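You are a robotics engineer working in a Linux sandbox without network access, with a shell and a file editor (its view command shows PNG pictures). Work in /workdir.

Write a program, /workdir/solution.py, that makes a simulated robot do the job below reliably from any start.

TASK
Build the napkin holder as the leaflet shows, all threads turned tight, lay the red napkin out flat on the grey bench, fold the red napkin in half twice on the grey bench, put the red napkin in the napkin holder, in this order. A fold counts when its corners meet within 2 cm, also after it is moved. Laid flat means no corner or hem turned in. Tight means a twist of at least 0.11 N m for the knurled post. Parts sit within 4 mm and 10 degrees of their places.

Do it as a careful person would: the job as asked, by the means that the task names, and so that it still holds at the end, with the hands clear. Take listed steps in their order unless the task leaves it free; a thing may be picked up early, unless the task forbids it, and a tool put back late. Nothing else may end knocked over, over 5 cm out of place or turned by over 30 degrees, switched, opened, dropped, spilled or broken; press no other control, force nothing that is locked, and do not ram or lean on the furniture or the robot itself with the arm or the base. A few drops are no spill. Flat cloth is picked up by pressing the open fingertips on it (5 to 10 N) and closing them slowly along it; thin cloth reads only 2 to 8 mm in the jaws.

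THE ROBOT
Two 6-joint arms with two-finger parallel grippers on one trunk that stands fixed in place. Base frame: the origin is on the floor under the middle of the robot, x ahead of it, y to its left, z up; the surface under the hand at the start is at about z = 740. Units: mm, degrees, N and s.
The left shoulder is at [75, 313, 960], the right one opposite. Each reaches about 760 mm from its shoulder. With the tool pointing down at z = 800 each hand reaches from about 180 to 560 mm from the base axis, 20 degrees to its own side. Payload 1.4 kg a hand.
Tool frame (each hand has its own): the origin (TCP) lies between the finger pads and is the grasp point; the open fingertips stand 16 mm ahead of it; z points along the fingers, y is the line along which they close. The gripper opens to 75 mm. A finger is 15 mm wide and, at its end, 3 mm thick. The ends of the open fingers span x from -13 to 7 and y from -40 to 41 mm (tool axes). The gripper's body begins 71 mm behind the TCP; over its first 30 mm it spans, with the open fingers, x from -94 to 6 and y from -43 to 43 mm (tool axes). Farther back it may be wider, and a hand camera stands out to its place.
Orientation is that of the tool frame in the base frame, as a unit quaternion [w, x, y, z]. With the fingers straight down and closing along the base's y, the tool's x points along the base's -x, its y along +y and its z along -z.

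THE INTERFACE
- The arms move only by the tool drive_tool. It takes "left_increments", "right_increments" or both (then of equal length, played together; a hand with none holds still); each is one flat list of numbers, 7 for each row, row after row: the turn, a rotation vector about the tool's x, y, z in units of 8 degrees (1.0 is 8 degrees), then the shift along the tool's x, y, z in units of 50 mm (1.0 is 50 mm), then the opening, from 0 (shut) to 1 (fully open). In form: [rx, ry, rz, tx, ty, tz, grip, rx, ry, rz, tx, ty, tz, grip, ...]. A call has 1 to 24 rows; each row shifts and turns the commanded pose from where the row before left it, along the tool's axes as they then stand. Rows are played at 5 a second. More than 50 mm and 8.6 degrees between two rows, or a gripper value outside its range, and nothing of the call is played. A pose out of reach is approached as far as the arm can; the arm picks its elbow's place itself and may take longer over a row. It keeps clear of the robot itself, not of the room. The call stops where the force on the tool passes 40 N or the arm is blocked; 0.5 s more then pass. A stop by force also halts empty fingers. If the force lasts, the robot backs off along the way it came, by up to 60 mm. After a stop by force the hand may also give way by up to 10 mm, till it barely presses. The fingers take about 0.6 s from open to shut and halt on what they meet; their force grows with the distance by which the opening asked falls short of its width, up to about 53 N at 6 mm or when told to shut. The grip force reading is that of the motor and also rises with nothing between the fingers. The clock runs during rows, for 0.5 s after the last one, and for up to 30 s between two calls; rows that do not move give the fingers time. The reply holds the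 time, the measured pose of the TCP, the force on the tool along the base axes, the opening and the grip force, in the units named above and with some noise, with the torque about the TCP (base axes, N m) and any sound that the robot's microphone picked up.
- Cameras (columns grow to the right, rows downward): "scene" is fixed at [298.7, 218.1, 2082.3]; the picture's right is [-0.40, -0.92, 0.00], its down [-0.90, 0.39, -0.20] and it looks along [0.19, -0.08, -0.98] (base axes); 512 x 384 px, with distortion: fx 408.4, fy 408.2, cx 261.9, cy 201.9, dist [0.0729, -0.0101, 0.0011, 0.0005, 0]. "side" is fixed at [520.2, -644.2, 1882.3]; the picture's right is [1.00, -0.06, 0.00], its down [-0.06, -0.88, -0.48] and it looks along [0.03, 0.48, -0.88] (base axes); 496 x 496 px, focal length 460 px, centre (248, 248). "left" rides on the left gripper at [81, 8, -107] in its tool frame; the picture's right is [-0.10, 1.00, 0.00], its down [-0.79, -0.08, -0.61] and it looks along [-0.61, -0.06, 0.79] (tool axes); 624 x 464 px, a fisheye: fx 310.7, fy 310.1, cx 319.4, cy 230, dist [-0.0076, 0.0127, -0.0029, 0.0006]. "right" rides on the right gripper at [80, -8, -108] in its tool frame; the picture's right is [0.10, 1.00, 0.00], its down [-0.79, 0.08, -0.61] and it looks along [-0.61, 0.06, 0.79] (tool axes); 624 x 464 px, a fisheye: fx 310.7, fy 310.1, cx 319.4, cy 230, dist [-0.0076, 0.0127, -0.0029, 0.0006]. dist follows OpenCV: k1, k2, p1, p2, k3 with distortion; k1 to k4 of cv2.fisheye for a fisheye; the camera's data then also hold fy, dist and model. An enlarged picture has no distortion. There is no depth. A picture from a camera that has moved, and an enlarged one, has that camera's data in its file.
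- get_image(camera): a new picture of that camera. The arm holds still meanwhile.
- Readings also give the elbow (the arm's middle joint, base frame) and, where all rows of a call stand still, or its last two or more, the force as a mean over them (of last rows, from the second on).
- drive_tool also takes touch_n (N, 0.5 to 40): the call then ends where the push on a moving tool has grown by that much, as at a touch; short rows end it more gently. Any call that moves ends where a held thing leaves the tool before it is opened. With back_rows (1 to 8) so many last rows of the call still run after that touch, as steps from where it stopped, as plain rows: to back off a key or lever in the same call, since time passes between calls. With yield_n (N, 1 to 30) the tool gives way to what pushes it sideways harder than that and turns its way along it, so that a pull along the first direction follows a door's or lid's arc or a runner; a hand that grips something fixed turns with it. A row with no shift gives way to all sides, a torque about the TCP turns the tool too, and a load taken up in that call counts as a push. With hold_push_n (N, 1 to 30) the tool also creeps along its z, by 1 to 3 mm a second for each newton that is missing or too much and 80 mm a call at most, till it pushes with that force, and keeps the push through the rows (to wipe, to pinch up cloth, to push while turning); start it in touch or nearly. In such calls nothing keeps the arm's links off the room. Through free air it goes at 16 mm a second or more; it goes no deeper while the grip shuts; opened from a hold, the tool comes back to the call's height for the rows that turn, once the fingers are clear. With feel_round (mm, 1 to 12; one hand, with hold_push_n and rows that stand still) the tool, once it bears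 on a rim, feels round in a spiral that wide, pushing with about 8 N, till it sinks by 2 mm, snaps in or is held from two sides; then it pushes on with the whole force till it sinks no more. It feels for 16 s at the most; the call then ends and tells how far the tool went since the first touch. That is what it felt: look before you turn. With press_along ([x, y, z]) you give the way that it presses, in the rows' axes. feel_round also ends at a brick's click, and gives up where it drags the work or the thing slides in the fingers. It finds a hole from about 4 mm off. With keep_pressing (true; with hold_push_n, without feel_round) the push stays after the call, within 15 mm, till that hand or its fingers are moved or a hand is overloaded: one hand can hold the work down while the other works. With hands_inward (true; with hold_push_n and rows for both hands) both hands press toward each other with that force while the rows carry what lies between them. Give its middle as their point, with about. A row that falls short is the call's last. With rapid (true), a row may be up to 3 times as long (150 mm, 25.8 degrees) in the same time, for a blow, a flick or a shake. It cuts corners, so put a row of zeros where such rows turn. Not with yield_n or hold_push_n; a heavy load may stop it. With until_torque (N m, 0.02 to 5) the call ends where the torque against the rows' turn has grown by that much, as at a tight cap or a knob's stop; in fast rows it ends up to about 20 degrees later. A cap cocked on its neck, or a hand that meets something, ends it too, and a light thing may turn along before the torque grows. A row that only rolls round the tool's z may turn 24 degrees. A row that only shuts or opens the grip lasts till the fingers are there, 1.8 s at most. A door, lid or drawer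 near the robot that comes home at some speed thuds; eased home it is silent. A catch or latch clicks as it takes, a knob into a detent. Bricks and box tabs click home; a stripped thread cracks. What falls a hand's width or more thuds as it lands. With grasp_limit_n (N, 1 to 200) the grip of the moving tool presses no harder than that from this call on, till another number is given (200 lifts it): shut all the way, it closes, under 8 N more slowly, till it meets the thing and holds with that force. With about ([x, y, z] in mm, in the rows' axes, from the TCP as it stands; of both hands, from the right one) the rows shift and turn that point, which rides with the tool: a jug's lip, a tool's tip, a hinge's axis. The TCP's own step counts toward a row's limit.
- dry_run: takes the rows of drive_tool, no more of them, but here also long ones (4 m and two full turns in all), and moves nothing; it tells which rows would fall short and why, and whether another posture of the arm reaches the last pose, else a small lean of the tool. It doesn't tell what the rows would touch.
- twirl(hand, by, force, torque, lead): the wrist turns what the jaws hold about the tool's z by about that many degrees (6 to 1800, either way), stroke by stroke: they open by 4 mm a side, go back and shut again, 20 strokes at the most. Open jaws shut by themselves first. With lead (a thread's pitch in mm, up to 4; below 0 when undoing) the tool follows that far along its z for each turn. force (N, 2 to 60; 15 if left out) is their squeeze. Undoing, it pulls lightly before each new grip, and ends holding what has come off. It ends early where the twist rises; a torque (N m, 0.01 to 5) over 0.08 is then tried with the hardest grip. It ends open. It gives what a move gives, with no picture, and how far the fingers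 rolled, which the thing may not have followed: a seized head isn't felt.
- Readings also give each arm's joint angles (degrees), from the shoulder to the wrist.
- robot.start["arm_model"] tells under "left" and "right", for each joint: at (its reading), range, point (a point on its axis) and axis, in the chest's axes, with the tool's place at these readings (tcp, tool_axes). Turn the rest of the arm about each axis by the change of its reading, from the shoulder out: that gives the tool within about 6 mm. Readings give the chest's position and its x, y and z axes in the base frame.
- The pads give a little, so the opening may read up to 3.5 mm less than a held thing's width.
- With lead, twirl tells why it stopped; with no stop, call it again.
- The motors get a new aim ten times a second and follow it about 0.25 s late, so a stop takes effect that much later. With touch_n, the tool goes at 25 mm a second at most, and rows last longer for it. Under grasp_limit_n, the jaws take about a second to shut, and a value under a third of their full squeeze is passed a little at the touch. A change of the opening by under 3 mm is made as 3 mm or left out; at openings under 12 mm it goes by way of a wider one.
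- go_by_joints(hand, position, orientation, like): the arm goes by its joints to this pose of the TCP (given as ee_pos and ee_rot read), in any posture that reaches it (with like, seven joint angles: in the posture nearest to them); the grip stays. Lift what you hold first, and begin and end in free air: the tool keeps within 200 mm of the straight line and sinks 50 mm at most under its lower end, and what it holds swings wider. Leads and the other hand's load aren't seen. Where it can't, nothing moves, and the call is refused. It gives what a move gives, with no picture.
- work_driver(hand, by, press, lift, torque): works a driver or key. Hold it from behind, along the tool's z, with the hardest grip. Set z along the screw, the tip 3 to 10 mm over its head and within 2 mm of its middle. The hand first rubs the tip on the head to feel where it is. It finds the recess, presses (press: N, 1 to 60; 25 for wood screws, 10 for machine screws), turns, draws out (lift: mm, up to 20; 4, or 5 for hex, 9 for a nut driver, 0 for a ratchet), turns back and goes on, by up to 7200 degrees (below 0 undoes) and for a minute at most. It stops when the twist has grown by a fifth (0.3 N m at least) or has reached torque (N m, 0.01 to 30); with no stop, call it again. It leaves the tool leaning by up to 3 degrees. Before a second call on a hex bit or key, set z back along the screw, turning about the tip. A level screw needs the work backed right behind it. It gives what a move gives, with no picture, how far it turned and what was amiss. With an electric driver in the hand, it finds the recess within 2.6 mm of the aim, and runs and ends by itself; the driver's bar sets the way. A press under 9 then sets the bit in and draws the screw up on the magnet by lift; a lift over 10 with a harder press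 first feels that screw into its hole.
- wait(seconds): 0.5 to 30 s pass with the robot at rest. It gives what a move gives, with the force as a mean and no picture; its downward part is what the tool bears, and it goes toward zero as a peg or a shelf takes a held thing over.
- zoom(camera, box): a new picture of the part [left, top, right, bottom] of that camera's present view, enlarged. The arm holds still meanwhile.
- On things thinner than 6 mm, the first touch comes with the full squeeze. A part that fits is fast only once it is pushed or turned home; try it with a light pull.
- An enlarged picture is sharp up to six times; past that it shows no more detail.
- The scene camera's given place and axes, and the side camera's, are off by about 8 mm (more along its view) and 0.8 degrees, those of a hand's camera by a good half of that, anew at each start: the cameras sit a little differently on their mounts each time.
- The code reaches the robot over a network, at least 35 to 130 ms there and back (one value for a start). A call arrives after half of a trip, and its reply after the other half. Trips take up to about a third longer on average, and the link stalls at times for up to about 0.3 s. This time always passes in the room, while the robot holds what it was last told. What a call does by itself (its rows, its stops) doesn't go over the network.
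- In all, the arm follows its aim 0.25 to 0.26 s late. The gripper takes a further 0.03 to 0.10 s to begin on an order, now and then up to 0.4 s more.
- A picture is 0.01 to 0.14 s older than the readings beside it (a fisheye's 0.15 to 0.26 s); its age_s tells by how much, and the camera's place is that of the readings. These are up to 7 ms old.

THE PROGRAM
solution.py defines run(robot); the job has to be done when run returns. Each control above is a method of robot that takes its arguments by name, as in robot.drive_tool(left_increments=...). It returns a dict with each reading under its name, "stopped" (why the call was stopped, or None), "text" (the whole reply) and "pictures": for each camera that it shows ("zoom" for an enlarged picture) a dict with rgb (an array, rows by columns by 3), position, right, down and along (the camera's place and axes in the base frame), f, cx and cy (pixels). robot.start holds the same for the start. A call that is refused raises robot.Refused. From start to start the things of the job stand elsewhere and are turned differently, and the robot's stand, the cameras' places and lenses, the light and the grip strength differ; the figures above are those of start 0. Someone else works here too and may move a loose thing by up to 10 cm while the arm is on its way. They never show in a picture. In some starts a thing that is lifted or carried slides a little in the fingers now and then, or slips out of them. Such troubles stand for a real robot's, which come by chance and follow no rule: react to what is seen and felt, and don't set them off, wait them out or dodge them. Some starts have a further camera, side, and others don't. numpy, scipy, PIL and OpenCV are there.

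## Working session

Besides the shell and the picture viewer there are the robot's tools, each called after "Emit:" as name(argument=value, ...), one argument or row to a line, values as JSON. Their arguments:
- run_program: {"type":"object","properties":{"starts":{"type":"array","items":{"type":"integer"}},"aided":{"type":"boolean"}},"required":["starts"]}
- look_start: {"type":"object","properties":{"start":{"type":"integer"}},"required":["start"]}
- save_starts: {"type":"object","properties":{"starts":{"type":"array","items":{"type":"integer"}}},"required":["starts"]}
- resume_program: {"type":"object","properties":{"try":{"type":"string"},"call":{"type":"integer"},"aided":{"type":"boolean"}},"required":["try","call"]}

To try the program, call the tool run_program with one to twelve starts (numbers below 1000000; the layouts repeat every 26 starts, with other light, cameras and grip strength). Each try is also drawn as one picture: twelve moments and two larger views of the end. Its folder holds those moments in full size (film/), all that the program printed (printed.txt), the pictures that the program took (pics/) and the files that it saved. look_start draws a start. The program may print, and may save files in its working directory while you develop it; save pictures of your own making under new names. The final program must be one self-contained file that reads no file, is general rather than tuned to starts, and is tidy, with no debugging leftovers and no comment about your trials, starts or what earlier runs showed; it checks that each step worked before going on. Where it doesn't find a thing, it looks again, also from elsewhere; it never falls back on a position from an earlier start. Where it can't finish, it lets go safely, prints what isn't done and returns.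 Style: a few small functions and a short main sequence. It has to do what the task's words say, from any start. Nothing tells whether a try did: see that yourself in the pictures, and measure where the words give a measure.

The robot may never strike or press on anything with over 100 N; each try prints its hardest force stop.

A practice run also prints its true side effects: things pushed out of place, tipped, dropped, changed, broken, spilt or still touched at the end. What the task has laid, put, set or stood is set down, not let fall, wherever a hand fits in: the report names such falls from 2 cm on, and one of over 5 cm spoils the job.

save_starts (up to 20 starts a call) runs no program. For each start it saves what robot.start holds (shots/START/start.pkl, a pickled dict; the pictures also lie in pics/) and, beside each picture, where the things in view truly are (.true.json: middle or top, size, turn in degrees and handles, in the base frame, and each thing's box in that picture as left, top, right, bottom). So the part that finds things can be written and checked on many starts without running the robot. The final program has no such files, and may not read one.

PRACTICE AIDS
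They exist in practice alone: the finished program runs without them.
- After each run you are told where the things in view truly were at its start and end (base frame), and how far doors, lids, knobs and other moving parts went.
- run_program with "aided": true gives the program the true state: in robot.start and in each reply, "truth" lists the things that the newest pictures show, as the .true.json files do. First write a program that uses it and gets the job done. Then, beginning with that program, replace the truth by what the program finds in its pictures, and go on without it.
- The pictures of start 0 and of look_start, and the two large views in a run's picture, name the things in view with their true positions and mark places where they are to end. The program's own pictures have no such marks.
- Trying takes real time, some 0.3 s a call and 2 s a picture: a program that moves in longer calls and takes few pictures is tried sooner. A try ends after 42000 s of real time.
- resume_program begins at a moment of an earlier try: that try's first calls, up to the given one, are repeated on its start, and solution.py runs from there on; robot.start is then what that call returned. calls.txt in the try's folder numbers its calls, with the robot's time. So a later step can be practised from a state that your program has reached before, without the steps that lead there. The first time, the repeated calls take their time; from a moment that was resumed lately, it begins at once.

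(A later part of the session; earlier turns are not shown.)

View /workdir/a.png

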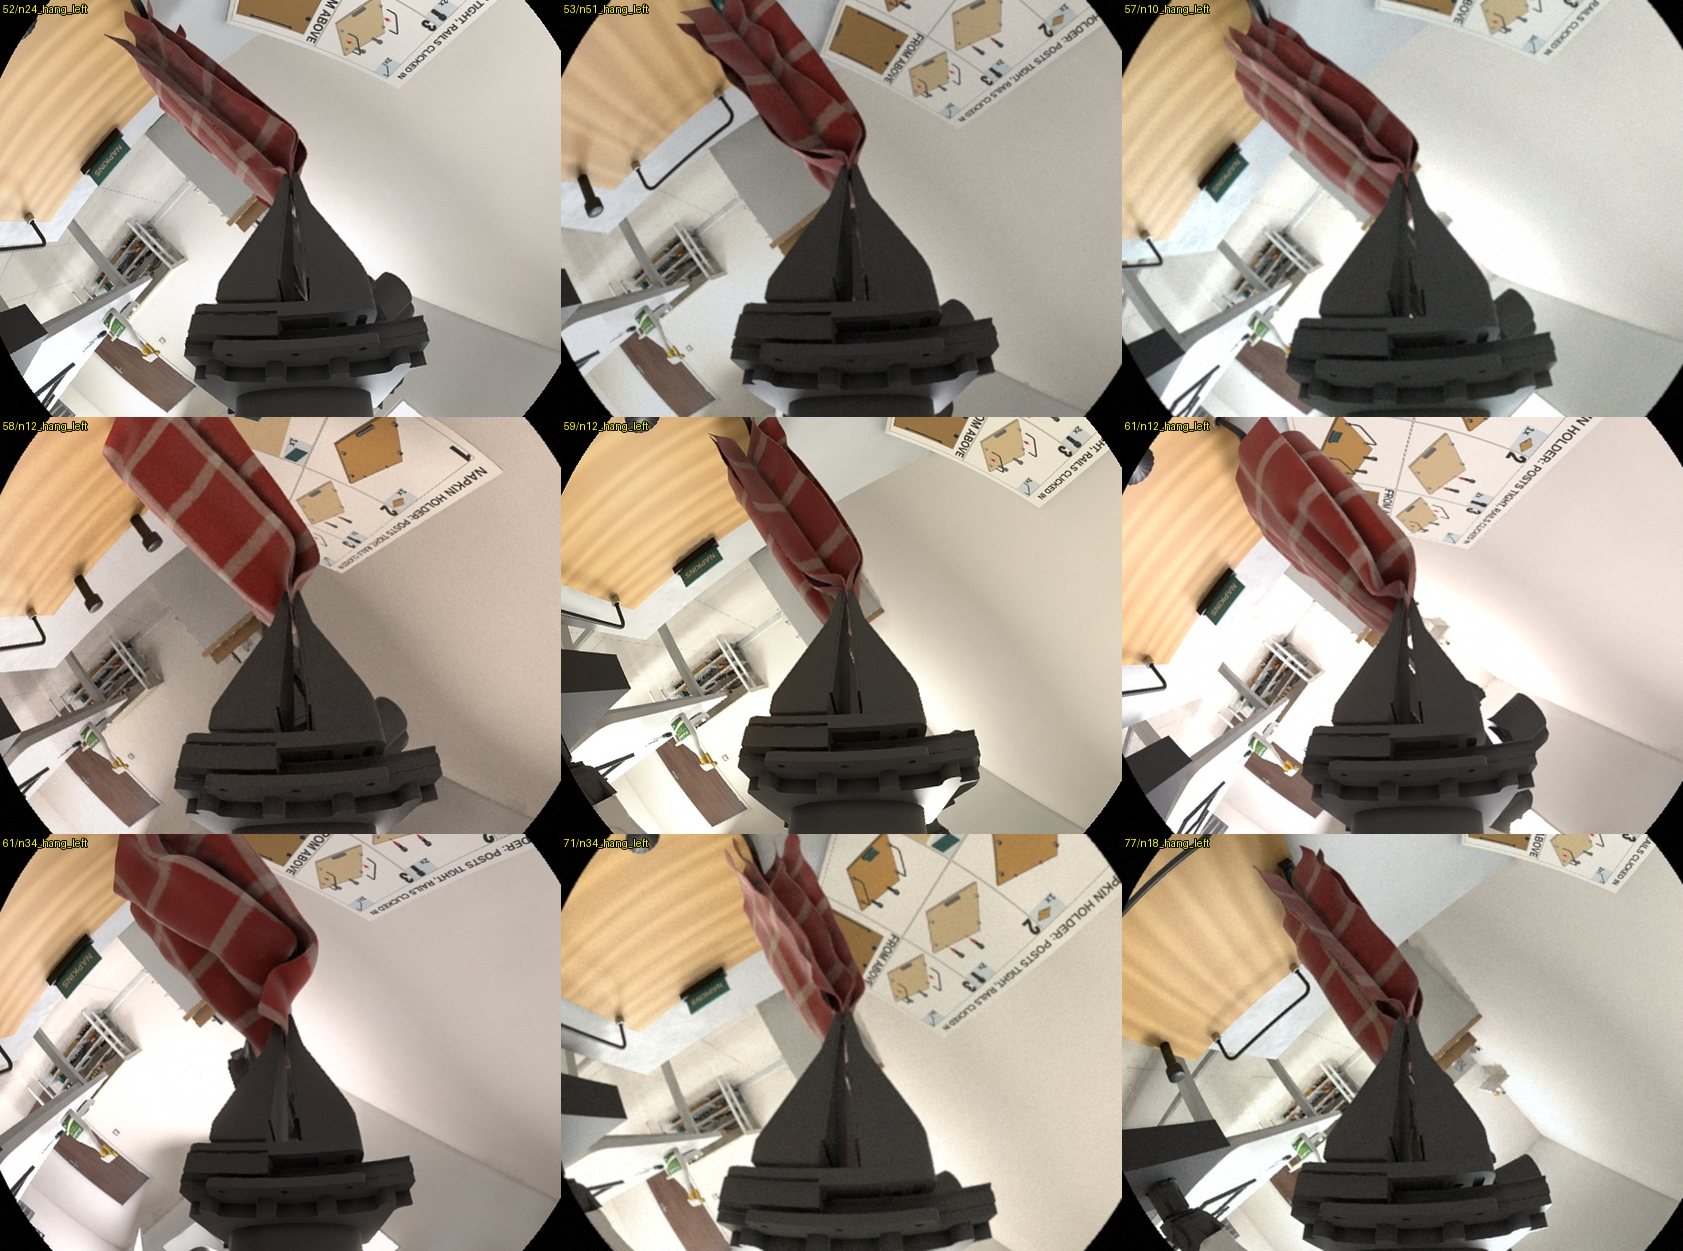

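```bash
cd /workdir/dev && cat > stowlog.py <<'E'
from fake import *
import glob
for d in sorted(sum([glob.glob(f'/workdir/runs/{r}_start*') for r in sys.argv[1:]],[])):
    run=d.split('/')[-1]; txt=open(d+'/log.txt').read(); st=open(d+'/story.txt').read()
    for m in re.finditer(r'(?=\b(\d+):<(\d+)>(?: e\d+)?(?: drag)? (STOW|R) (\d+):[<(](\d+))',st):
        out=[]
        for n in (m[1],m[4]):
            try: v=kept(run,'n%02d'%int(n)); c=cl(run,'n%02d'%int(n))
            except Exception as e: out.append('?'); continue
            tc=np.array(v.truth[0]['own_corners'])+v.off
            inward=c.side(v.ways[0] if hasattr(v,'ways') else X[:2]); o=c.side(square_to(inward[0])*np.sign(square_to(inward[0])@(tc[:,:2].mean(0)-c.centre)))
            p=np.c_[(tc[:,:2]-inward[1])@inward[0]+inward[2],(tc[:,:2]-o[1])@o[0]+o[2],tc[:,2]-getattr(v,'level',742)]
            out.append(' x'+''.join('%4.0f'%a for a in p[:,0])+' y'+''.join('%4.0f'%a for a in p[:,1])+' z'+''.join('%3.0f'%a for a in p[:,2]))
        print(run[:3],run[9:],m[1],m[3][0],m[2],'>',m[5],'|'.join(out),c.centre.round(), 'L' if o[0][1]>0 else 'R')
E
../py stowlog.py 167 159 156 154
```

```text
154 47 19 S 17 > 35  x 187 186 171 186 y 196 183 189 195 z -1 -1 -1  0| x 189 169 154 186 y 192 186 191 194 z -1 -1 -1  1 [ 506. -259.] L
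154 48 17 S 30 > 37  x 163 189 194 177 y 178 184 176 180 z -1 -1  1  3| x 163 192 198 180 y 197 199 184 183 z -1 -1  1  3 [ 478. -257.] L
156 184 11 R 18 > 16  x 180 192 184 174 y 188 186 195 184 z -1 -1 -1 -1| x 185 187 186 176 y 187 189 200 187 z -1  0 -1 -1 [407.  47.] L
156 184 13 R 16 > 32  x 185 187 186 176 y 187 189 200 187 z -1  0 -1 -1| x 187 188 182 183 y 186 195 217 185 z  0 -1 -1 -1 [409.  47.] L
156 185 14 R 39 > 36  x 188 191 194 189 y 185 207 198 168 z -1 -1  2 -1| x 194 194 196 191 y 184 207 198 171 z -1 -1  2 -2 [398.  50.] L
156 185 16 R 36 > 28  x 194 194 196 191 y 184 207 198 171 z -1 -1  2 -2| x 191 190 187 186 y 188 207 200 180 z  0 -1  3 -1 [387.  53.] L
156 185 20 R 28 > 21  x 191 191 188 187 y 187 207 200 179 z  0 -1  4 -1| x 195 195 190 185 y 187 202 189 184 z -1 -1  7 -1 [375.  37.] L
156 80 10 R 42 > 36  x 193 187 188 174 y 180 198 185 157 z -1 -1  1 -2| x 180 198 181 169 y 181 185 187 163 z -1 -1  0 -1 [408.  54.] L
159 107 11 R 16 > 13  x 188 189 185 174 y 191 188 184 193 z -1 -1  1 -1| x 183 186 183 173 y 194 188 185 190 z -1  0  1 -1 [410.  60.] L
159 132 11 R 12 > 18  x 194 194 189 182 y 189 188 189 187 z -1  0  1 -1| x 191 194 190 180 y 198 189 187 200 z -1  0  3 -1 [408.  50.] L
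159 132 13 R 18 > 18  x 191 194 190 180 y 198 190 187 200 z -1  0  3 -1| x 190 195 190 177 y 188 185 197 188 z -1 -1 -1 -1 [414.  59.] L
159 132 15 R 18 > 24  x 190 195 190 177 y 188 185 197 188 z -1 -1 -1 -1| x 191 190 192 170 y 190 195 191 183 z -1 -1  1 -2 [402.  60.] L
159 133 16 R 19 > 4  x 196 197 182 179 y 192 188 184 186 z -1  1  4 -1| x 119 162 184 181 y  82  84 239 236 z -1 -2 -1 -1 [419.  37.] L
159 133 33 R 23 > 26  x 181 173 186 173 y 185 170 189 187 z  6  1 -1 -1| x 181 172 186 173 y 187 170 192 187 z  5  1 -1 -1 [405.  59.] L
159 158 25 R 9 > 8  x 190 184 182 190 y 186 188 186 191 z  0  1 -1 -1| x 188 185 181 187 y 186 188 186 192 z  0  1 -1 -1 [405.  57.] L
159 159 16 R 12 > 16  x 187 189 183 180 y 188 192 187 185 z  0  0  5 -1| x 185 189 183 173 y 188 190 186 186 z -1  0  5 -1 [406.  50.] L
159 185 13 R 14 > 13  x 191 191 188 181 y 189 189 175 181 z -1  0  2 -1| x 190 190 187 180 y 190 189 180 182 z -1  0  2 -1 [413.  57.] L
159 185 15 R 13 > 14  x 190 191 187 180 y 190 189 180 182 z -1  0  2 -1| x 189 190 188 178 y 191 189 183 184 z -1 -1  2 -1 [411.  57.] L
159 54 11 R 16 > 13  x 192 192 188 176 y 189 189 186 187 z -1  0  6 -1| x 188 188 185 178 y 190 189 186 181 z -1  1  6 -1 [397.  67.] L
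159 54 25 R 17 > 13  x 188 194 196 179 y 189 187 190 192 z  2  4 -1 -1| x 189 191 189 178 y 187 189 190 191 z  2  1  0 -2 [414.  57.] L
159 80 13 R 23 > 59  x 187 189 181 178 y 185 192 175 171 z -1 -1 11 -1| x 194 197 182 153 y 162 176 185 135 z -1 -1  6 -1 [412.  57.] L
167 52 24 S 20 > 37  x 180 183 197 197 y 186 187 189 188 z -1 13  0 -1| x 175 177 196 189 y 191 162 189 187 z -1 22  9 -1 [ 477. -297.] L
167 53 49 R 30 > 19  x 187 191 187 170 y 198 185 180 203 z -1 -1 11  0| x 181 186 186 173 y 193 185 181 187 z -1 -1 11 -1 [410.  82.] L
167 53 50 R 19 > 17  x 181 186 186 173 y 193 185 181 187 z -1 -1 11 -1| x 185 187 186 175 y 193 186 182 187 z -1 -1 11 -1 [409.  75.] L
167 53 51 S 17 > 27  x 185 187 186 175 y 193 186 182 187 z -1 -1 11 -1| x 173 186 193 169 y 198 189 182 190 z -1 -1  8 -1 [ 454. -299.] L
167 57 10 S 10 > 41  x 188 188 185 179 y 192 187 190 191 z -1  1  3 -1| x 151 184 179 144 y 188 188 193 192 z  0 10 12  0 [ 499. -256.] L
167 58 12 S 12 > 10  x 193 191 181 190 y 185 187 186 185 z  2  0 -1  3| x 195 195 185 191 y 185 184 184 188 z  2 -1 -1  2 [ 434. -300.] R
167 59 12 S 16 > 17  x 185 190 187 176 y 191 189 187 192 z -1 -1 10 -1| x 180 185 180 170 y 192 189 190 191 z -1  2 13 -1 [ 387. -303.] L
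167 61 12 S 18 > 23  x 189 176 188 192 y 187 190 190 184 z  2 -1  0  0| x 187 175 184 190 y 180 196 197 179 z  9 -1  1  5 [ 463. -278.] R
167 61 34 S 21 > 34  x 174 184 194 191 y 176 172 181 177 z -1  3  4  0| x 168 184 197 194 y 194 176 175 173 z  5  5  3 -1 [ 370. -385.] R
167 71 34 S 16 > 22  x 189 191 191 176 y 184 185 188 187 z  8  0 -1 -1| x 188 191 180 169 y 190 187 197 193 z  4 -1 -1 -1 [ 416. -269.] L
167 77 18 S 14 > 15  x 190 190 187 178 y 192 188 180 188 z -1  0  6 -1| x 190 187 185 175 y 190 191 182 186 z -1 -1  8 -1 [ 460. -214.] L
```

```bash
cd /workdir && grep -n "def \|^class " src/f_assemble.py src/c_plan.py src/b_robot.py | cut -c1-150
```

```text
src/f_assemble.py:12:def backed(tools, by):
src/f_assemble.py:16:def seat_margins(room, part, grips):
src/f_assemble.py:25:def seating_grips(room, part):
src/f_assemble.py:34:def gaps_beside(kind, grasp, width, numbers):
src/f_assemble.py:42:def plan_meeting(room, giver, part, grasp, width, numbers, merits):
src/f_assemble.py:74:def pick_margins(room, hand, part, without=()):
src/f_assemble.py:90:def choose_pick(room, hand, part, wanted):
src/f_assemble.py:110:def run_in(hand, tool, opening):
src/f_assemble.py:118:def close_on(room, hand, part, number, opening):
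src/f_assemble.py:129:def lift_out(room, hand, part, in_stands):
src/f_assemble.py:135:    def path(way):
src/f_assemble.py:139:    def merit(way):
src/f_assemble.py:150:def swung(rail, view):
src/f_assemble.py:159:    def changed(swing, slide):
src/f_assemble.py:162:    def merit(change):
src/f_assemble.py:171:def check_grasp(room, hand):
src/f_assemble.py:190:def grounded(room, part, view):
src/f_assemble.py:197:def look_closely(room, part, view):
src/f_assemble.py:207:def take(room, hand, part, number, opening):
src/f_assemble.py:218:def pick_up(room, part):
src/f_assemble.py:239:def first_to_take(room, part):
src/f_assemble.py:241:    def margin(*without):
src/f_assemble.py:250:def release(room, hand, spare=10.0):
src/f_assemble.py:256:def put_down(room, hand):
src/f_assemble.py:279:def pass_on(room, part):
src/f_assemble.py:309:def sight_holder(room, view, hiding=(), reaches=NEAR_SEARCH):
src/f_assemble.py:322:def watch(room, part, seat):
src/f_assemble.py:337:def sight_seat(room, part):
src/f_assemble.py:362:def held_well(hand):
src/f_assemble.py:368:def over_seat(room, part):
src/f_assemble.py:388:def hover(room, part, seat, height):
src/f_assemble.py:397:def probes(kind):
src/f_assemble.py:405:def push_in(room, part, seat, depth):
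src/f_assemble.py:429:def stands_in(room, part):
src/f_assemble.py:438:def strokes(hand, seat):
src/f_assemble.py:446:def screw_on(room, part, seat):
src/f_assemble.py:482:def click_in(room, part, seat):
src/f_assemble.py:501:def slot_in(room, part, seat):
src/f_assemble.py:516:def workable(room, holder, spare):
src/f_assemble.py:532:def lane(room, holder):
src/f_assemble.py:537:def roomy(room, holder):
src/f_assemble.py:542:def dragged(holder, socket, by):
src/f_assemble.py:549:def stands_free(room, holder):
src/f_assemble.py:557:def socket_grips(room, socket):
src/f_assemble.py:567:def plan_drag(room, rating):
src/f_assemble.py:584:def drag_holder(room, rating=roomy):
src/f_assemble.py:605:def fit_step(room, part):
src/f_assemble.py:627:def find_again(room, part):
src/f_assemble.py:638:def persist(room, what, step, recover, most=10):
src/f_assemble.py:660:def build_holder(room):
src/c_plan.py:12:class Room:
src/c_plan.py:15:    def __init__(self, robot):
src/c_plan.py:21:    def whims(self, shape):
src/c_plan.py:25:    def fixtures(self):
src/c_plan.py:31:    def obstacles(self, without=()):
src/c_plan.py:46:    def clearance(self, hand, tools, width=None, without=(), other=None, load=True):
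src/c_plan.py:66:def place_balls(poses, balls):
src/c_plan.py:72:def trunk_gap(hand, tools, balls):
src/c_plan.py:78:def ball_gap(a, b):
src/c_plan.py:83:def arm_balls(hand, tool, width=None):
src/c_plan.py:89:def arms_apart(tools):
src/c_plan.py:96:def gap_to_partner(hand, tool):
src/c_plan.py:101:def route(room, hand, goal, margin):
src/c_plan.py:132:def travel(room, hand, goal, opening=None):
src/c_plan.py:147:def give_way(room, hand):
src/c_plan.py:149:    def merit(tools):
src/c_plan.py:156:def rest_pose(hand):
src/c_plan.py:160:def park_pose(room, hand):
src/c_plan.py:170:def park(room, *hands):
src/c_plan.py:177:def attitudes(tilts=(0, 15, 30, 45), step=15):
src/c_plan.py:186:def lookouts(room, hand, point, distances, lowest=850.0, gaze=(-0.3, 0, 1)):
src/c_plan.py:195:def gaze_of(hand, tools, point):
src/c_plan.py:199:def look_at(room, hand, point, distance, along=-Z, lowest=850.0):
src/b_robot.py:10:def increments(commands, openings):
src/b_robot.py:16:class Hand:
src/b_robot.py:19:    def __init__(self, rig, name, side):
src/b_robot.py:28:    def update(self, reply):
src/b_robot.py:34:    def true(self, read):
src/b_robot.py:38:    def motors(self, tool):
src/b_robot.py:43:    def joints(self, tools):
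src/b_robot.py:49:    def slack(self, tools):
src/b_robot.py:53:    def pose(self):
src/b_robot.py:57:    def aim(self):
src/b_robot.py:60:    def line(self, goal, step=45.0, start=None):
src/b_robot.py:67:    def arc(self, goal, start=None):
src/b_robot.py:79:    def commands(self, tools):
src/b_robot.py:84:    def command_after(self, commands, reply):
src/b_robot.py:95:    def catch_up(self, leeway=(28, 6)):
src/b_robot.py:100:    def follow(self, poses, opening=None, **options):
src/b_robot.py:104:    def go(self, goal, step=45.0, opening=None, **options):
src/b_robot.py:107:    def nudge(self, by, step=45.0, **options):
src/b_robot.py:110:    def jaws(self, opening, **options):
src/b_robot.py:115:    def settle(self, goal, within=1.0, tries=5):
src/b_robot.py:118:    def corrected(self, goal, gain=0.8, most=18.0):
src/b_robot.py:124:    def pushing(self, tool, force, point=(0, 0, 0)):
src/b_robot.py:131:    def picture(self):
src/b_robot.py:134:    def mounted(self, view):
src/b_robot.py:140:class Rig:
src/b_robot.py:143:    def __init__(self, robot):
src/b_robot.py:150:    def other(self, hand):
src/b_robot.py:153:    def update(self, reply):
src/b_robot.py:162:    def drive(self, paths, **options):
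src/b_robot.py:180:    def settle(self, goals, within=1.0, tries=5):
src/b_robot.py:189:    def picture(self, camera):
src/b_robot.py:192:    def overview(self):
src/b_robot.py:197:    def zoom(self, view, points, least=80):
```

```bash
cd /workdir/dev && cat > stowpath.py <<'E'
from fake import *
def ckn(run,name): return int(re.search(rf'checkpoint {name}: call (\d+)',open(f'/workdir/runs/{run}/log.txt').read())[1])
for it in sys.argv[1:]:
    s,n=it.split('/'); run='167_start'+s; n=int(n); a,b=ckn(run,'n%02d'%n),ckn(run,'n%02d'%(n+1)); room=ck(run,b)
    f=open(f'/workdir/runs/{run}/calls.pkl','rb'); cs=[]
    for i in range(b):
        c=pickle.load(f)
        if i>=a and 'left_ee_pos' in c[2]: c[2].pop('pictures',0); cs.append(c)
    k=[i for i,c in enumerate(cs) if c[1].get('rapid')][-1]
    out=''
    for j in (k-1,k,k+1):
        P=[h.true(readpose(cs[j][2],h.name)) for h in room.rig.hands]; T=[carry(p,FINGERTIPS) for p in P]; w=unit(T[0]-T[1]); fw=unit(np.cross(w,Z))
        out+=' | z %3.0f %3.0f span %3.0f fw %3.0f %3.0f sd %3.0f %3.0f'%(T[0][2],T[1][2],norm(T[0]-T[1]),*[np.degrees(np.arctan2(p[:3,2]@fw,-p[2,2])) for p in P],*[np.degrees(np.arcsin(p[:3,2]@w)) for p in P])
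    print(it,'%.2f %.2f'%(cs[k][2]['time']-cs[k-1][2]['time'],cs[k+1][2]['time']-cs[k][2]['time']),out,[c[2]['stopped'][:30] for c in cs[k-1:k+3] if c[2]['stopped']],['short' for c in cs[k-1:k+3] if 'reach' in c[2]['text']])
E
../py stowpath.py 53/49 53/50 53/51 52/24 57/10 58/12 59/12 61/12 61/34 71/34 77/18; sed -n '516,604p' ../src/f_assemble.py
```

```text
53/49 1.20 1.70  | z 930 928 span 166 fw  17  17 sd -27  26 | z 796 787 span 166 fw  15  15 sd -30  25 | z 756 755 span 163 fw  12  16 sd -27  27 [] []
53/50 1.60 1.60  | z 933 932 span 157 fw  18  18 sd -27  26 | z 786 786 span 161 fw  17  14 sd -26  27 | z 755 756 span 153 fw  15  15 sd -27  28 [] []
53/51 1.30 1.70  | z 947 949 span 155 fw  45  20 sd -47  10 | z 803 807 span 160 fw  17  16 sd -28  10 | z 771 770 span 155 fw  15  15 sd -28   9 [] []
52/24 1.30 1.70  | z 950 947 span 147 fw  59  21 sd -51  19 | z 813 804 span 146 fw  21  17 sd -37  17 | z 777 774 span 144 fw  14  19 sd -33  17 [] []
57/10 1.20 1.60  | z 945 948 span 149 fw  64  23 sd -45  28 | z 799 798 span 150 fw  18  16 sd -29  27 | z 775 771 span 143 fw  17  16 sd -30  25 [] []
58/12 1.30 1.60  | z 946 934 span 158 fw  56  16 sd -52   5 | z 802 795 span 155 fw  21  13 sd -35   7 | z 771 765 span 162 fw  17  14 sd -32   6 [] []
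59/12 1.20 1.60  | z 945 944 span 157 fw  39  18 sd -44   9 | z 803 802 span 152 fw  15  17 sd -28   9 | z 772 764 span 147 fw  15  15 sd -31   7 [] []
61/12 1.20 1.70  | z 947 944 span 160 fw  71  18 sd -48   8 | z 801 798 span 160 fw  21  15 sd -32   9 | z 774 764 span 158 fw  17  14 sd -31   7 [] []
61/34 1.20 1.70  | z 933 949 span 143 fw  79  18 sd -50  32 | z 795 811 span 150 fw  31  13 sd -37  32 | z 778 772 span 141 fw  35   9 sd -41  25 [] []
71/34 1.20 1.60  | z 938 946 span 162 fw  34  19 sd -38  22 | z 795 804 span 157 fw  15  17 sd -23  22 | z 768 766 span 155 fw  16  15 sd -28  19 [] []
77/18 1.20 1.50  | z 948 947 span 158 fw  46  19 sd -39  25 | z 803 807 span 162 fw  15  17 sd -26  28 | z 771 768 span 157 fw  16  15 sd -29  26 [] []
def workable(room, holder, spare):
    """Whether the right hand reaches all the empty seats of the holder at this pose, with some mm to spare."""
    hand = room.rig.right
    holder = moved(holder, spare * unit((at(holder) - shoulder(hand.side)) * [1, 1, 0]))
    for part in room.parts:
        if part.kind is POST and not part.fast:
            if len(strokes(hand, holder @ part.seat)) < 8:
                return False
        elif not part.fast:
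            tools = ((holder @ part.seat @ part.kind.turns)[:, None] @ part.kind.grips[:part.kind.last]).reshape(-1, 4, 4)
            good = (np.minimum(hand.slack(tools), hand.slack(moved(tools, 45 * Z))) > 3) & (tools[:, 2, 2] < -0.7)
            if not np.any(good & (trunk_gap(hand, tools, hand_balls(16)) > 5)):
                return False
    return True


def lane(room, holder):
    """The width of bench that is left for the napkin between the holder and the board."""
    return carry(inv(room.bench) @ room.board, BOARD[0].points)[:, 1].min() - carry(inv(room.bench) @ holder, HOLDER[0].points)[:, 1].max()


def roomy(room, holder):
    """From 0 to 3, how well a pose of the holder suits the building, and leaves room for the napkin."""
    return workable(room, holder, 22) * (1 + np.digitize(lane(room, holder), (LANE - 20, LANE + 20)))


def dragged(holder, socket, by):
    """Where the holder ends when one of its sockets is dragged a little way."""
    point, lever = carry(holder, socket), holder[:3, :3] @ socket
    swing = np.degrees(np.cross(lever, by)[2] / (lever[:2] @ lever[:2] + 170 ** 2))
    return pose(point + by) @ turn(Z, swing) @ pose(-point) @ holder


def stands_free(room, holder):
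    """Whether the holder at this pose is on the bench, and has come too near to nothing."""
    rims = [carry(place, box(*[np.linspace(-HOLDER_HALF, HOLDER_HALF, 7)] * 2, (8,))) for place in (holder, room.holder)]
    things = [(block, -10) for block in room.heap] + [(block, 5) for block in [*room.clutter, Block(room.board, (*BOARD_HALF, 99))]]
    return within(rims[0], room.bench, BENCH_SIZE / 2 + 25).all() and all(
        block.distance(rims[0]).min() > min(least, block.distance(rims[1]).min()) for block, least in things)


def socket_grips(room, socket):
    """The free grips on a socket, in the holder's frame and the best first. A rail has to stand between the fingers."""
    hand, tools = room.rig.right, room.holder @ pose(socket) @ attitudes((0, 15, 30)) @ shift(z=-16)
    tools = tools[np.minimum(hand.slack(tools), hand.slack(backed(tools, LOOK_BACK))) > 4]
    grips = inv(room.holder) @ (tools[room.clearance(hand, tools, 32, other=False) > 1] if len(tools) else tools)
    if any(part.fast and part.kind is RAIL for part in room.parts):
        grips = grips[np.abs(grips[:, 0, 1]) > 0.99]
    return grips[np.argsort(10 * grips[:, 2, 2] - grips[:, :3, 0] @ unit(socket))]


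def plan_drag(room, rating):
    """The shortest of the drags that bring the holder to a best rated pose: a socket grip, and the holder's poses on the way."""
    hand, best = room.rig.right, (0, None, None)
    drags = [(socket, grips, turn(Z, way)[:3, 0], [room.holder]) for socket in box((-SOCKET_X, SOCKET_X), (-SOCKET_Y, SOCKET_Y), (HOLDER_TOP + 4,))
             for grips in [socket_grips(room, socket)] if len(grips) for way in range(0, 360, 20)]
    for socket, grips, way, path in sorted(drags, key=lambda drag: drag[2][0]) * 22:
        holder = dragged(path[-1], socket, 15 * way)
        if best[0] < 3 and stands_free(room, holder):
            path.append(holder)
            tools = np.array(path)[:, None] @ grips
            good = np.minimum(hand.slack(tools[::-3]).min(0), hand.slack(backed(tools[-1], 75))) > 4
            if good.any():
                best = max(best, (rating(room, holder), grips[good.argmax()], np.array(path)), key=lambda drag: drag[0])
    require(best[0], "the holder cannot be brought within reach")
    return best[1:]


def drag_holder(room, rating=roomy):
    """Pull the holder along by one of its sockets; returns whether the hand got a hold of that."""
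    hand = room.rig.right
    grip, path = plan_drag(room, rating)
    print("   drag", at(grip), at(path[0]), heading(path[0, :3, 0]), at(path[-1]), heading(path[-1, :3, 0]))
    travel(room, hand, backed(room.holder @ grip, LOOK_BACK), 50)
    run_in(hand, sight_holder(room, hand.picture())[0].value @ grip, 32)
    held = 11 < hand.jaws(0) < 20
    if held:
        for goal in [*path[1:], path[-1]] @ inv(path[0]) @ hand.pose:
            hand.go(hand.corrected(goal, 0.9, 70), 12)
        place_holder(room, hand.pose @ inv(grip))
        hand.go(hand.pose)
    release(room, hand, 16)
    hand.go(backed(hand.aim, 30), opening=50)
    print("   dragged", held, at(room.holder), heading(room.holder[:3, 0]))
    sight_holder(room, hand.picture(), reaches=WIDE_SEARCH)
    print("   sighted", at(room.holder), heading(room.holder[:3, 0]))
    return held
```

```bash
cd /workdir && sed -n '74,515p' src/f_assemble.py; sed -n '605,668p' src/f_assemble.py
```

```text
def pick_margins(room, hand, part, without=()):
    """For each of a part's grips, the margin of reach and room where the part lies, and the opening to come with."""
    kind = part.kind
    tools = part.pose @ kind.grips
    slack = np.minimum(hand.slack(tools) - 2, np.minimum(hand.slack(backed(tools, LOOK_BACK)), hand.slack(moved(tools, 50 * Z))))
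    margins, openings = np.full(len(tools), -np.inf), kind.widths + 14
    for width, spare in itertools.product(set(kind.widths), (14, 8)):
        some = np.flatnonzero((kind.widths == width) & (slack > 1) & (tools[:, 2, 2] < -0.3))
        moments = [(0, 0), (0, width)] + [(b, width + (spare if b < LOOK_BACK else 30)) for b in RUN_IN]
        gaps = np.min([room.clearance(hand, backed(tools[some], b), opening, [part, *without], other=False) - 0.1 * b for b, opening in moments], 0)
        margin = np.minimum(np.minimum(0.7 * slack[some], 2 * gaps + 4), 6) - (14 - spare) / 3 - 2 * (kind.depths[some] > 11)
        openings[some] = np.where(margin > margins[some], width + spare, openings[some])
        margins[some] = np.maximum(margin, margins[some])
    return margins, openings


def choose_pick(room, hand, part, wanted):
    """The best (score, grip, opening) for picking a part up, so that it can go on to one of the wanted grips of the right hand."""
    kind, (numbers, merits) = part.kind, wanted
    margins, openings = pick_margins(room, hand, part)
    scores = np.where(margins > -2 - 2 * room.mishaps, margins - 2 * (part.pose @ kind.grips)[:, 2, 2] + room.whims(len(margins)) / 3, -np.inf)
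    if norm(at(hand.aim) - part.middle) < 150:
        scores -= np.array([apart(hand.aim, t) for t in backed(part.pose @ kind.grips, LOOK_BACK)]) @ (1 / 40, 1 / 12)
    best, tried = (-np.inf, None, None), 0
    for n in np.argsort(-scores):
        if scores[n] <= best[0] or tried == 12:
            break
        score = scores[n] - 9 * (hand is room.rig.left or n not in numbers)
        if hand is room.rig.left and gaps_beside(kind, inv(kind.grips[n]), kind.widths[n], numbers).max() > 6:
            tried += 1
            score += np.clip(plan_meeting(room, hand, part, inv(kind.grips[n]), kind.widths[n], numbers, merits)[0] / 4 + 2, 0, 9)
        if score > best[0]:
            best = (score, n, openings[n])
    return best


def run_in(hand, tool, opening):
    """Go the last of the way to a grip along the fingers."""
    hand.go(backed(tool, 28), opening=opening)
    hand.settle(backed(tool, 28), 1.5, 3)
    hand.go(hand.aim @ shift(z=26), 9)
    hand.settle(tool, 0.8, 4)


def close_on(room, hand, part, number, opening):
    tool, width = part.pose @ part.kind.grips[number], part.kind.widths[number]
    run_in(hand, tool, opening)
    if apart(hand.pose, tool)[0] > 7 or not width - 5 < hand.jaws(0) < width + 3:
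        hand.jaws(opening)
        hand.go(backed(tool, LOOK_BACK))
        raise Mishap(f"the {hand.name} hand missed a {part.kind.name}")
    grasp, part.on_board = inv(hand.pose) @ part.pose, False
    hand.part, hand.grip, hand.grasp = part, number, shift(y=-carry(grasp, at(part.kind.grips[number]))[1]) @ grasp


def lift_out(room, hand, part, in_stands):
    """Lift a gripped part, and return the way. One that lies under something is drawn out sideways; one in stands is rocked so as not to jam."""
    ways = [[70 * Z]]
    if abs(part.pose[2, 2]) < 0.6:
        ways += [[5 * Z, 5 * Z + far * turn(Z, a)[:3, 0], 70 * Z + far * turn(Z, a)[:3, 0]] for far in (15, 35, 60) for a in range(0, 360, 30)]

    def path(way):
        stops = [hand.aim] + [moved(hand.aim, by) for by in way]
        return [p for a, b in zip(stops, stops[1:]) for p in hand.line(b, 9, a)]

    def merit(way):
        poses = np.array(path(way))
        gaps = room.clearance(hand, moved(poses, 3 * Z), hand.width, other=False)
        return np.minimum(gaps - 2.5, 0).sum() + np.minimum(hand.slack(poses), 0).sum() - 0.1 * len(poses)

    poses = [hand.aim] + path(max(ways, key=merit))
    rocking = [moved(hand.aim, 1.8 * i * Z) @ turn(Y, 2.5 * np.sin(i * np.pi / 2)) for i in range(1, 17)]
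    hand.follow(rocking + poses[4:] if in_stands else poses[1:])
    return poses


def swung(rail, view):
    """The pose of a held rail, which may have swung round its bar and slid along it between the fingers."""
    light = np.log(cv2.GaussianBlur(view.rgb.astype(np.float32), (0, 0), 1).mean(-1) + 20)
    backdrop, hand = cv2.morphologyEx(light, cv2.MORPH_CLOSE, disc(17)), np.zeros(light.shape, np.uint8)
    for solid in gripper(view.width):
        cv2.fillConvexPoly(hand, cv2.convexHull(np.int32(view.project(carry(view.tool, solid.points)))), 1)
    thin = (np.clip(2 * (backdrop - light), 0, 1) - 0.5) * np.clip(2 * (backdrop - np.median(light[hand > 0])) - 0.7, 0, 1) * (hand == 0)
    wire = np.concatenate([np.linspace(a, b, int(norm(b - a)), endpoint=False) for a, b in zip(WIRE, WIRE[1:])])

    def changed(swing, slide):
        return rail.pose @ shift(0, slide, 56) @ turn(Y, swing) @ shift(z=-56)

    def merit(change):
        cells = view.project(carry(changed(*change), wire))
        cells = cells[view.inside(cells)]
        column, row = cells[np.unique(cells // 7 @ (1, 1000), return_index=True)[1]].round().astype(int).T
        return thin[row, column].sum() - min(abs(change[0]) / 7, 2.5) - abs(change[1]) / 16

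    return changed(*max(itertools.product(range(-135, 136, 3), range(-30, 31, 2)), key=merit))


def check_grasp(room, hand):
    """See how the part sits in the fingers; tells whether that is about as it was taken."""
    part = hand.part
    if hand.width < 1:
        hand.part = None
        raise Mishap(f"a {part.kind.name} slipped out of the {hand.name} hand")
    view, best = hand.picture(), 0.0
    if part.kind is RAIL:
        part.pose = swung(part, view)
        hand.grasp = inv(hand.pose) @ part.pose
    for mm in (2, 7):
        share, found = match(room, part, enlarge(room, view, part, 2 * mm + 3), (mm, 0.5, mm), (3, 2.5 * mm, 3), hand.pose)
        best = max(best, share)
        if share > 0.62:
            part.pose, hand.grasp = found, inv(hand.pose) @ found
            break
    return best > 0.38


def grounded(room, part, view):
    """A part's pose, slid along the line of sight to the height at which it must lie or stand."""
    resting = room.board @ part.stand if part.on_board else bedded(room, part.kind, part.pose)
    ray = part.middle - at(view.pose)
    return moved(part.pose, ray * np.clip(carry(resting, part.kind.middle)[2] - part.middle[2], -3, 3) / min(ray[2], -0.6 * norm(ray)))


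def look_closely(room, part, view):
    """The pose of a part that a hand is about to take; None if it lies elsewhere nearby, where it is then noted."""
    share, board = sight_board(room, view) if part.on_board else (0, None)
    last = part.pose
    for part.pose, mm in ([(board @ part.stand, 6)] if share > 0.7 else []) + [(last, 6), (last, 14)]:
        if measure(room, part, view, (mm, mm, mm / 2), 8):
            return grounded(room, part, view)
    require(not part.on_board and spot(room, part, view, view), f"a {part.kind.name} is not where it was")


def take(room, hand, part, number, opening):
    """Grip a part and lift it; see that it comes up, and that the parts board does not."""
    in_stands = part.on_board and part.kind is RAIL
    close_on(room, hand, part, number, opening)
    way = lift_out(room, hand, part, in_stands)
    if not check_grasp(room, hand) or (in_stands and sight_board(room, hand.picture())[0] < 0.66):
        hand.follow(way[::-1])
        release(room, hand)
        raise Mishap(f"a {part.kind.name} does not come up as it should")


def pick_up(room, part):
    """Take a loose part with the hand that can best."""
    wanted, seen = seating_grips(room, part), None
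    for _ in range(4):
        if seen is None:
            hand = max(room.rig.hands, key=lambda h: choose_pick(room, h, part, wanted)[0] + 1.5 * room.whims(None))
            park(room, room.rig.other(hand))
        score, number, opening = choose_pick(room, hand, part, wanted)
        print("   pick", hand.name, score, number, opening)
        require(number is not None, f"no hand can get at a {part.kind.name}")
        look = backed(part.pose @ part.kind.grips[number], LOOK_BACK)
        if seen is not None and np.all(np.array(apart(look, hand.pose)) < (25, 17)):
            part.pose = seen
            return take(room, hand, part, number, opening)
        travel(room, hand, look, opening + 16)
        seen = look_closely(room, part, hand.picture())
        if not part.on_board and part.pose[2, 2] < 0.9:
            part.pose = bedded(room, part.kind, part.pose)
    raise Mishap(f"a {part.kind.name} does not lie still")


def first_to_take(room, part):
    """The part itself, or a rail that stands so close over it that the fingers do not get at it."""
    def margin(*without):
        return max(pick_margins(room, hand, part, without)[0].max() for hand in room.rig.hands)

    rails = [p for p in room.parts if p.kind is RAIL and p.on_board and part.kind is POST]
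    if rails and (now := margin()) < min(room.mishaps, 4) - 1:
        return max([(now + 3, part)] + [(margin(rail), rail) for rail in rails], key=lambda option: option[0])[1]
    return part


def release(room, hand, spare=10.0):
    hand.part = None
    hand.jaws(hand.width + spare, grasp_limit_n=200)
    hand.go(backed(hand.aim, 45))


def put_down(room, hand):
    """Lay the held part on an open spot of the bench, toward the left hand's side, and see how it has come to lie."""
    part = hand.part
    balls = np.r_[hand_balls(hand.width + 10), place_balls(hand.grasp, part.balls)]
    tools = ATTITUDES.copy()
    tools[:, :2, 3] = -(tools @ hand.grasp @ pose(part.kind.middle))[:, :2, 3]
    tools[:, 2, 3] = BENCH_Z + 3 - (place_balls(tools, balls) @ [0, 0, 1, -1]).min(1)
    heights = (tools @ hand.grasp @ pose(part.kind.middle))[:, 2, 3]
    spots = box(range(240, 561, 40), range(-440, 481, 40), (0,))
    tools = np.concatenate([moved(tools[heights < heights.min() + 6], spot) for spot in spots[within(spots, room.bench, BENCH_SIZE / 2 - 70)]])
    tools = tools[np.minimum(hand.slack(tools), hand.slack(backed(tools, 45))) > 4]
    points = place_balls(tools @ hand.grasp, part.balls[::3])[..., :3]
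    free = np.min([block.distance(points) for block in TRUNK + room.obstacles([part])[len(room.fixtures()):]], (0, 2))
    for tool in tools[np.argsort(norm(tools[:, :2, 3] - (380, 200)) / 12 - np.minimum(free, 55) + room.whims(len(tools)))[:600]]:
        if room.clearance(hand, moved(tool, 12 * Z), hand.width + 10, other=False)[0] > 12:
            park(room, room.rig.other(hand))
            travel(room, hand, moved(tool, 30 * Z))
            hand.settle(tool, 1.5)
            release(room, hand)
            return search(room, part)
    raise Mishap(f"there is no room to put a {part.kind.name} down")


def pass_on(room, part):
    """Give a part from the left hand to the right, in a grip that can seat it."""
    giver, taker = room.rig.hands
    score, tool, number = plan_meeting(room, giver, part, giver.grasp, giver.width, *seating_grips(room, part))
    print("   meeting", score, number)
    if tool is None:
        return put_down(room, giver)
    park(room, taker)
    travel(room, giver, tool)
    require(check_grasp(room, giver), f"a {part.kind.name} has shifted in the left hand")
    opening = part.kind.widths[number] + 12
    travel(room, taker, backed(part.pose @ part.kind.grips[number], LOOK_BACK), opening + 20)
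    giver.part = None
    try:
        if giver.width < 1 or not measure(room, part, taker.picture(), 6, 1.5):
            raise Mishap(f"the right hand does not see the {part.kind.name}")
        close_on(room, taker, part, number, opening)
        if giver.jaws(giver.width + 10) < giver.opening - 4:
            giver.jaws(0)
            release(room, taker)
            raise Mishap("the fingers of the two hands are in each other's way")
    except Mishap:
        giver.part = part
        raise
    giver.go(backed(giver.aim, 50))
    park(room, giver)


# ---------------------------------------------------------------- seating the parts

def sight_holder(room, view, hiding=(), reaches=NEAR_SEARCH):
    """The holder's pose as a hand's camera sees it, and that sight."""
    camera, holder = [view.tool, view.hand.mount], Unknown(room.holder, (reaches[0] / 3,) * 2 + (2,), (0.5, 0.5, reaches[0] / 10))
    hiding = own_hand(view, camera) + [([holder, p.seat], p.kind.solids) for p in room.parts if p.fast] + list(hiding)
    sight = Sight(view, camera, [holder], HOLDER, hiding)
    share = fit([sight], [holder], reaches)
    trace(sight, f"holder {share:.2f}")
    if share < 0.55:
        raise Mishap("the holder is not where it was")
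    place_holder(room, holder.value)
    return holder, sight


def watch(room, part, seat):
    """Bring the left hand's camera to see a seat from the side, which the right hand's sees from above."""
    left, right = room.rig.hands
    point = carry(seat, (0, 0, 30))
    tools = lookouts(room, left, point, (330, 400, 480, 580, 700), 815)
    gazes, ranges = gaze_of(left, tools, point), norm((tools @ left.mount)[:, :3, 3] - point)
    sideways = 1 if part.kind is POST else np.minimum(np.abs(gazes @ seat[:3, 0]), 0.75)
    merits = sideways - np.abs(gazes[:, 2] + 0.4) - ranges / 600 - np.abs(left.joints(tools) - left.joints(left.aim)).sum(1) / 3000
    best, seated = tools[np.argsort(-merits)[:180:15]], seat @ inv(right.grasp)
    gaps = [min(gap_to_partner(left, tool), arms_apart({left: tool, right: seated}), 40) for tool in best]
    for tool in best[np.argsort(np.negative(gaps), kind="stable")[:4]]:
        with contextlib.suppress(Mishap):
            return travel(room, left, tool, JAW_SPAN)


def sight_seat(room, part):
    """Correct the pose of a part that is held at its seat; returns the seat's pose as seen with it."""
    (left, hand), kind = room.rig.hands, part.kind
    view, side = hand.picture(), left.picture()
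    part.pose = swung(part, view) if kind is RAIL else part.pose
    middle = pose(part.middle, hand.pose)
    place, lookout = Unknown(middle, (3, 0.5, 3), (3, 3, 3)), Unknown(side.tool, 8, 1.5)
    body = [place, inv(middle) @ part.pose]
    holder, above = sight_holder(room, view, [(body, kind.solids)])
    beside = Sight(side, [lookout, left.mount], [holder], HOLDER, above.screens + own_hand(side, [lookout]))
    sights, own = [], []
    for whole in [above] + [beside] * (fit([beside], [lookout], NEAR_SEARCH) > 0.55):
        near = room.rig.zoom(whole.view, np.r_[outskirts(part, 6), carry(room.holder @ part.seat, box((-20, 20), (-20, 20), (0,)))], 104)
        sights += [whole, Sight(near, whole.camera, [holder], HOLDER[:2] + (RIMS if kind is RAIL else HOLDER[2:] + STUDS), whole.screens)]
        own.append(Sight(near, whole.camera, body, kind.solids, own_hand(view, above.camera) + own_hand(whole.view, whole.camera) + [([holder], HOLDER[1:])]))
    fit(sights + own, [holder, place, lookout], (30, 20, 14, 10, 7, 5, 3, 2))
    trace(sights[1::2] + own, f"seat {np.round([s.matched() / max(20, s.expected) for s in sights + own], 2)}")
    if sum(s.matched() for s in own) > 0.5 * max(20, sum(s.expected for s in own)):
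        hand.grasp = inv(hand.pose) @ resolve(body)
    part.pose = hand.pose @ hand.grasp
    seat = min(holder.value @ part.seat @ kind.turns, key=lambda seat: apart(seat, part.pose)[1])
    print("   seen", untwist(inv(seat) @ part.pose), truth_at(room, part, seat))
    return seat


def held_well(hand):
    """Whether the part sits in the fingers about as one of the grips for seating it has it."""
    kind = hand.part.kind
    return hand.grip < kind.last and np.all(np.array(apart(inv(hand.grasp), kind.grips[hand.grip])) < (16, 18))


def over_seat(room, part):
    """Bring the held part close over its seat; returns the seat's pose as the hand sees it."""
    hand, kind = room.rig.right, part.kind
    tools = room.holder @ part.seat @ kind.turns @ inv(hand.grasp)
    slack = seat_margins(room, part, inv(hand.grasp)[None])[:, 0]
    if kind is POST:
        first = strokes(hand, room.holder @ part.seat)[1]
        liking = -np.array([apart(tool, first)[1] for tool in tools]) / 10
    else:
        liking = unit(at(room.holder) - at(room.holder @ part.seat)) @ -tools[:, :3, 0].T
    seat = room.holder @ part.seat @ kind.turns[np.argmax(np.minimum(slack, 6) + liking)]
    aloft = np.array([moved(seat @ inv(hand.grasp), height * Z) for height in (64, 55, 46)])
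    travel(room, hand, aloft[np.argmax(np.minimum(hand.slack(aloft), 1))])
    require(check_grasp(room, hand), f"a {kind.name} has shifted in the right hand")
    watch(room, part, seat)
    for height in (kind.mouth + 18, kind.mouth + 6):
        seat = hover(room, part, seat, height)
    return seat


def hover(room, part, seat, height):
    """Hold a part at a height over its seat, and look at both."""
    hand = room.rig.right
    require(hand.width > 1 and held_well(hand), f"a {part.kind.name} has shifted in the right hand")
    hand.go(moved(seat @ inv(hand.grasp), height * Z), 15)
    hand.settle(moved(seat @ inv(hand.grasp), height * Z))
    return sight_seat(room, part)


def probes(kind):
    """Changes to a seat's pose at which to try a part, in turn."""
    ring = [pose(radius * turn(Z, a)[:3, 0]) for radius in (1.8, 3.5) for a in range(0, 360, 60)]
    turned = [shift(y=end) @ turn(Z, angle) @ shift(y=-end) for angle in (1, -1) for end in (SOCKET_Y, -SOCKET_Y)]
    along = [shift(y=y) for y in (3, -3, 6, -6)]
    return [np.eye(4)] * 2 + {POST: ring, RAIL: turned + along[:2] + ring[:6], PLATE: along + ring[:6]}[kind]


def push_in(room, part, seat, depth):
    """Lower the held part into its seat, trying round about till its foot gets down to `depth`; returns the aim that holds it there."""
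    hand, kind = room.rig.right, part.kind
    tries, heights = probes(kind), {}
    for fresh in range(len(tries)):
        limit = np.clip(max(heights.values(), default=0) - 6, depth, depth + 3 * (kind is not RAIL))
        number = min(heights, key=heights.get) if depth <= min(heights.values(), default=limit) < limit else fresh
        above = moved(seat @ tries[number] @ inv(hand.grasp), (kind.mouth + 2.5) * Z)
        hand.go(above)
        hand.settle(above, 0.5)
        down = moved(hand.aim, -(kind.mouth + 1) * Z)
        hand.follow(hand.line(down, 4) + [hand.pushing(down, -3 * Z, at(hand.grasp))] * 2)
        heights[number] = part.pose[2, 3] - seat[2, 3] + FLEX * max(0, hand.force[2])
        print("   push", kind.name, number, untwist(inv(seat) @ part.pose), hand.force, round(heights[number], 1), truth_of(room, part))
        centred = moved(down, (at(seat @ tries[number]) - at(part.pose)) * [0.7, 0.7, 0])
        if "snap" in room.rig.heard or (heights[number] < limit and (kind is POST or stands_in(room, part))):
            return centred
        hand.go(moved(down, (kind.mouth + 7) * Z))
        if kind is RAIL or heights[number] < limit or fresh % 3 == 0:
            seat = hover(room, part, seat, kind.mouth + 6)
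    hand.go(moved(above, 40 * Z))
    raise Mishap(f"a {kind.name} does not go into its seat")


def stands_in(room, part):
    """Whether the foot of the held part is seen in its seat, and not beside it."""
    seat = sight_seat(room, part)
    ends = box((0,), np.array((-0.5, 0.5)) * np.ptp(part.kind.points[:, 1]), (0,))
    off = carry(inv(seat) @ part.pose, ends) - ends
    print("   stands", off.ravel())
    return norm(off[:, :2]).max() < 6


def strokes(hand, seat):
    """The longest run of poses in which the hand can roll round the head of a post on its seat."""
    rolls = np.array([seat @ shift(z=54) @ DOWN @ turn(Z, a) for a in np.arange(0, 720, 7.5)])
    good = (hand.slack(rolls) > 2) & (np.abs(hand.joints(rolls)[:, 5]) < 100)
    runs = [list(run) for ok, run in itertools.groupby(range(len(rolls)), good.__getitem__) if ok]
    return rolls[max(runs, key=len, default=[])[:24]]


def screw_on(room, part, seat):
    """Turn a post down its stud till the jaws slip round its head; their squeeze limits the torque."""
    hand, head = room.rig.right, part.kind.widths[0]
    down = push_in(room, part, seat, 7.5)
    stroke = strokes(hand, seat)
    hand.go(down)
    park(room, room.rig.left)
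    hand.part, turned, tight = None, 0, False
    while not tight and turned < 2400:
        now = np.argmin([apart(hand.aim, t)[1] for t in stroke])
        if turned == 0 and now < len(stroke) - 4 and apart(hand.aim, stroke[now])[1] < 10:
            hand.follow(stroke[now:])
            turned, now = 7.5 * (len(stroke) - now), len(stroke) - 1
        hand.jaws(head + 11)
        if apart(hand.aim, stroke[now])[1] < 10:
            hand.follow([*stroke[now::-3], stroke[0]], rapid=True)
        else:
            travel(room, hand, stroke[0])
        hand.settle(stroke[0], 1.0, 3)
        if hand.jaws(0, grasp_limit_n=SCREW_SQUEEZE if turned < 1200 else 200) < head - 5:
            raise Mishap("a post came off its stud")
        hand.follow([stroke[1], stroke[2], stroke[2]])
        lag = hand.joints(hand.aim)[5] - hand.joints(hand.pose)[5]
        tight = (room.rig.reply["right_moment"][2] + JOINT_STIFFNESS[5] * (lag - 0.5)) / 2 > TIGHT
        print("   stroke", turned, round(lag, 2), room.rig.reply["right_moment"][2], untwist(inv(stroke[2]) @ hand.pose)[:3])
        if tight:
            hand.follow([stroke[3]] * 2)
        else:
            hand.follow(stroke[3:], until_torque=0.2)
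        turned += apart(stroke[0], hand.pose)[1]
    release(room, hand)
    if not tight:
        raise Failed("a post does not get tight")
    return True


def click_in(room, part, seat):
    """Press a rail down, rocking it a little, till it snaps in."""
    hand = room.rig.right
    down = push_in(room, part, seat, 6.0)
    for force in range(8, 61, 6):
        slid = at(part.pose) - at(seat) + FLEX * hand.force[2] * Z
        if "snap" in room.rig.heard or hand.force[2] > 32 or slid[2] < -8 or norm(slid[:2]) > 12:
            break
        rocking = [moved(down, 2.5 * turn(Z, a)[:3, 0]) for a in (0, 90, 180, 270)] + [down] * 2
        hand.follow([hand.pushing(p, -force * Z, at(hand.grasp)) for p in rocking])
        print("   press", force, untwist(inv(seat) @ part.pose), hand.force, room.rig.heard)
    if "snap" not in room.rig.heard:
        hand.follow(hand.line(down, 20) + hand.line(moved(down, 50 * Z), 10, down))
        raise Mishap("a rail does not snap in")
    hand.go(moved(down, -2 * Z), 20)
    release(room, hand)
    return True


def slot_in(room, part, seat):
    """Stand the name plate in its slot; tells whether it is seen to sit right once the fingers are open."""
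    hand, middle = room.rig.right, part.kind.middle
    hand.go(push_in(room, part, seat, 6.0))
    hand.jaws(hand.width + 10)
    off = inv(sight_seat(room, part)) @ part.pose
    release(room, hand, 0)
    return norm(carry(off, middle) - middle) < 4 and abs(off[2, 1]) < np.sin(np.radians(5))


# ---------------------------------------------------------------- building the holder

LANE = 435.0


def fit_step(room, part):
    """Take the next step with a part, from whichever hand has it."""
    left, right = room.rig.hands
    if not workable(room, room.holder, -4 if right.part or left.part else 4):
        if right.part:
            put_down(room, right)
        drag_holder(room)
    elif not left.part and not right.part:
        pick_up(room, first_to_take(room, part))
    elif part not in (left.part, right.part):
        put_down(room, left if left.part else right)
    elif left.part:
        pass_on(room, part)
    elif not held_well(right):
        put_down(room, right)
    else:
        room.rig.heard = ""
        part.fast = {POST: screw_on, RAIL: click_in, PLATE: slot_in}[part.kind](room, part, over_seat(room, part))
        place_holder(room, room.holder)
    return part.fast


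def find_again(room, part):
    """Look anew at the bench and at the part; a held one that gives trouble is laid down, to be taken afresh."""
    relocate(room)
    for hand in room.rig.hands:
        if hand.part and check_grasp(room, hand) and room.mishaps % 3:
            return
        if hand.part:
            return put_down(room, hand)
    search(room, part)


def persist(room, what, step, recover, most=10):
    """Take steps till one has a result, and return that; after a mishap, recover first."""
    room.mishaps, amiss = 0, False
    for _ in range(3 * most):
        try:
            if amiss:
                recover()
            amiss = False
            result = step()
            if result:
                return result
        except Mishap as mishap:
            print(f"Trying again: {mishap}.")
            room.mishaps, amiss = room.mishaps + 1, True
        if room.mishaps > most:
            break
        checkpoint(room, what)
    if amiss:
        recover()
    raise Failed(f"I could not {what}")


def build_holder(room):
    """Fit the parts in the leaflet's order."""
    list_parts(room)
    for part in room.parts[:2]:
        persist(room, "find both posts", lambda: search(room, part) or True, lambda: relocate(room), 3)
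    if lane(room, room.holder) < LANE:
        persist(room, "make room", lambda: drag_holder(room), lambda: relocate(room))
    for part in room.parts:
        persist(room, f"fit a {part.kind.name}", lambda: fit_step(room, part), lambda: find_again(room, part))
```

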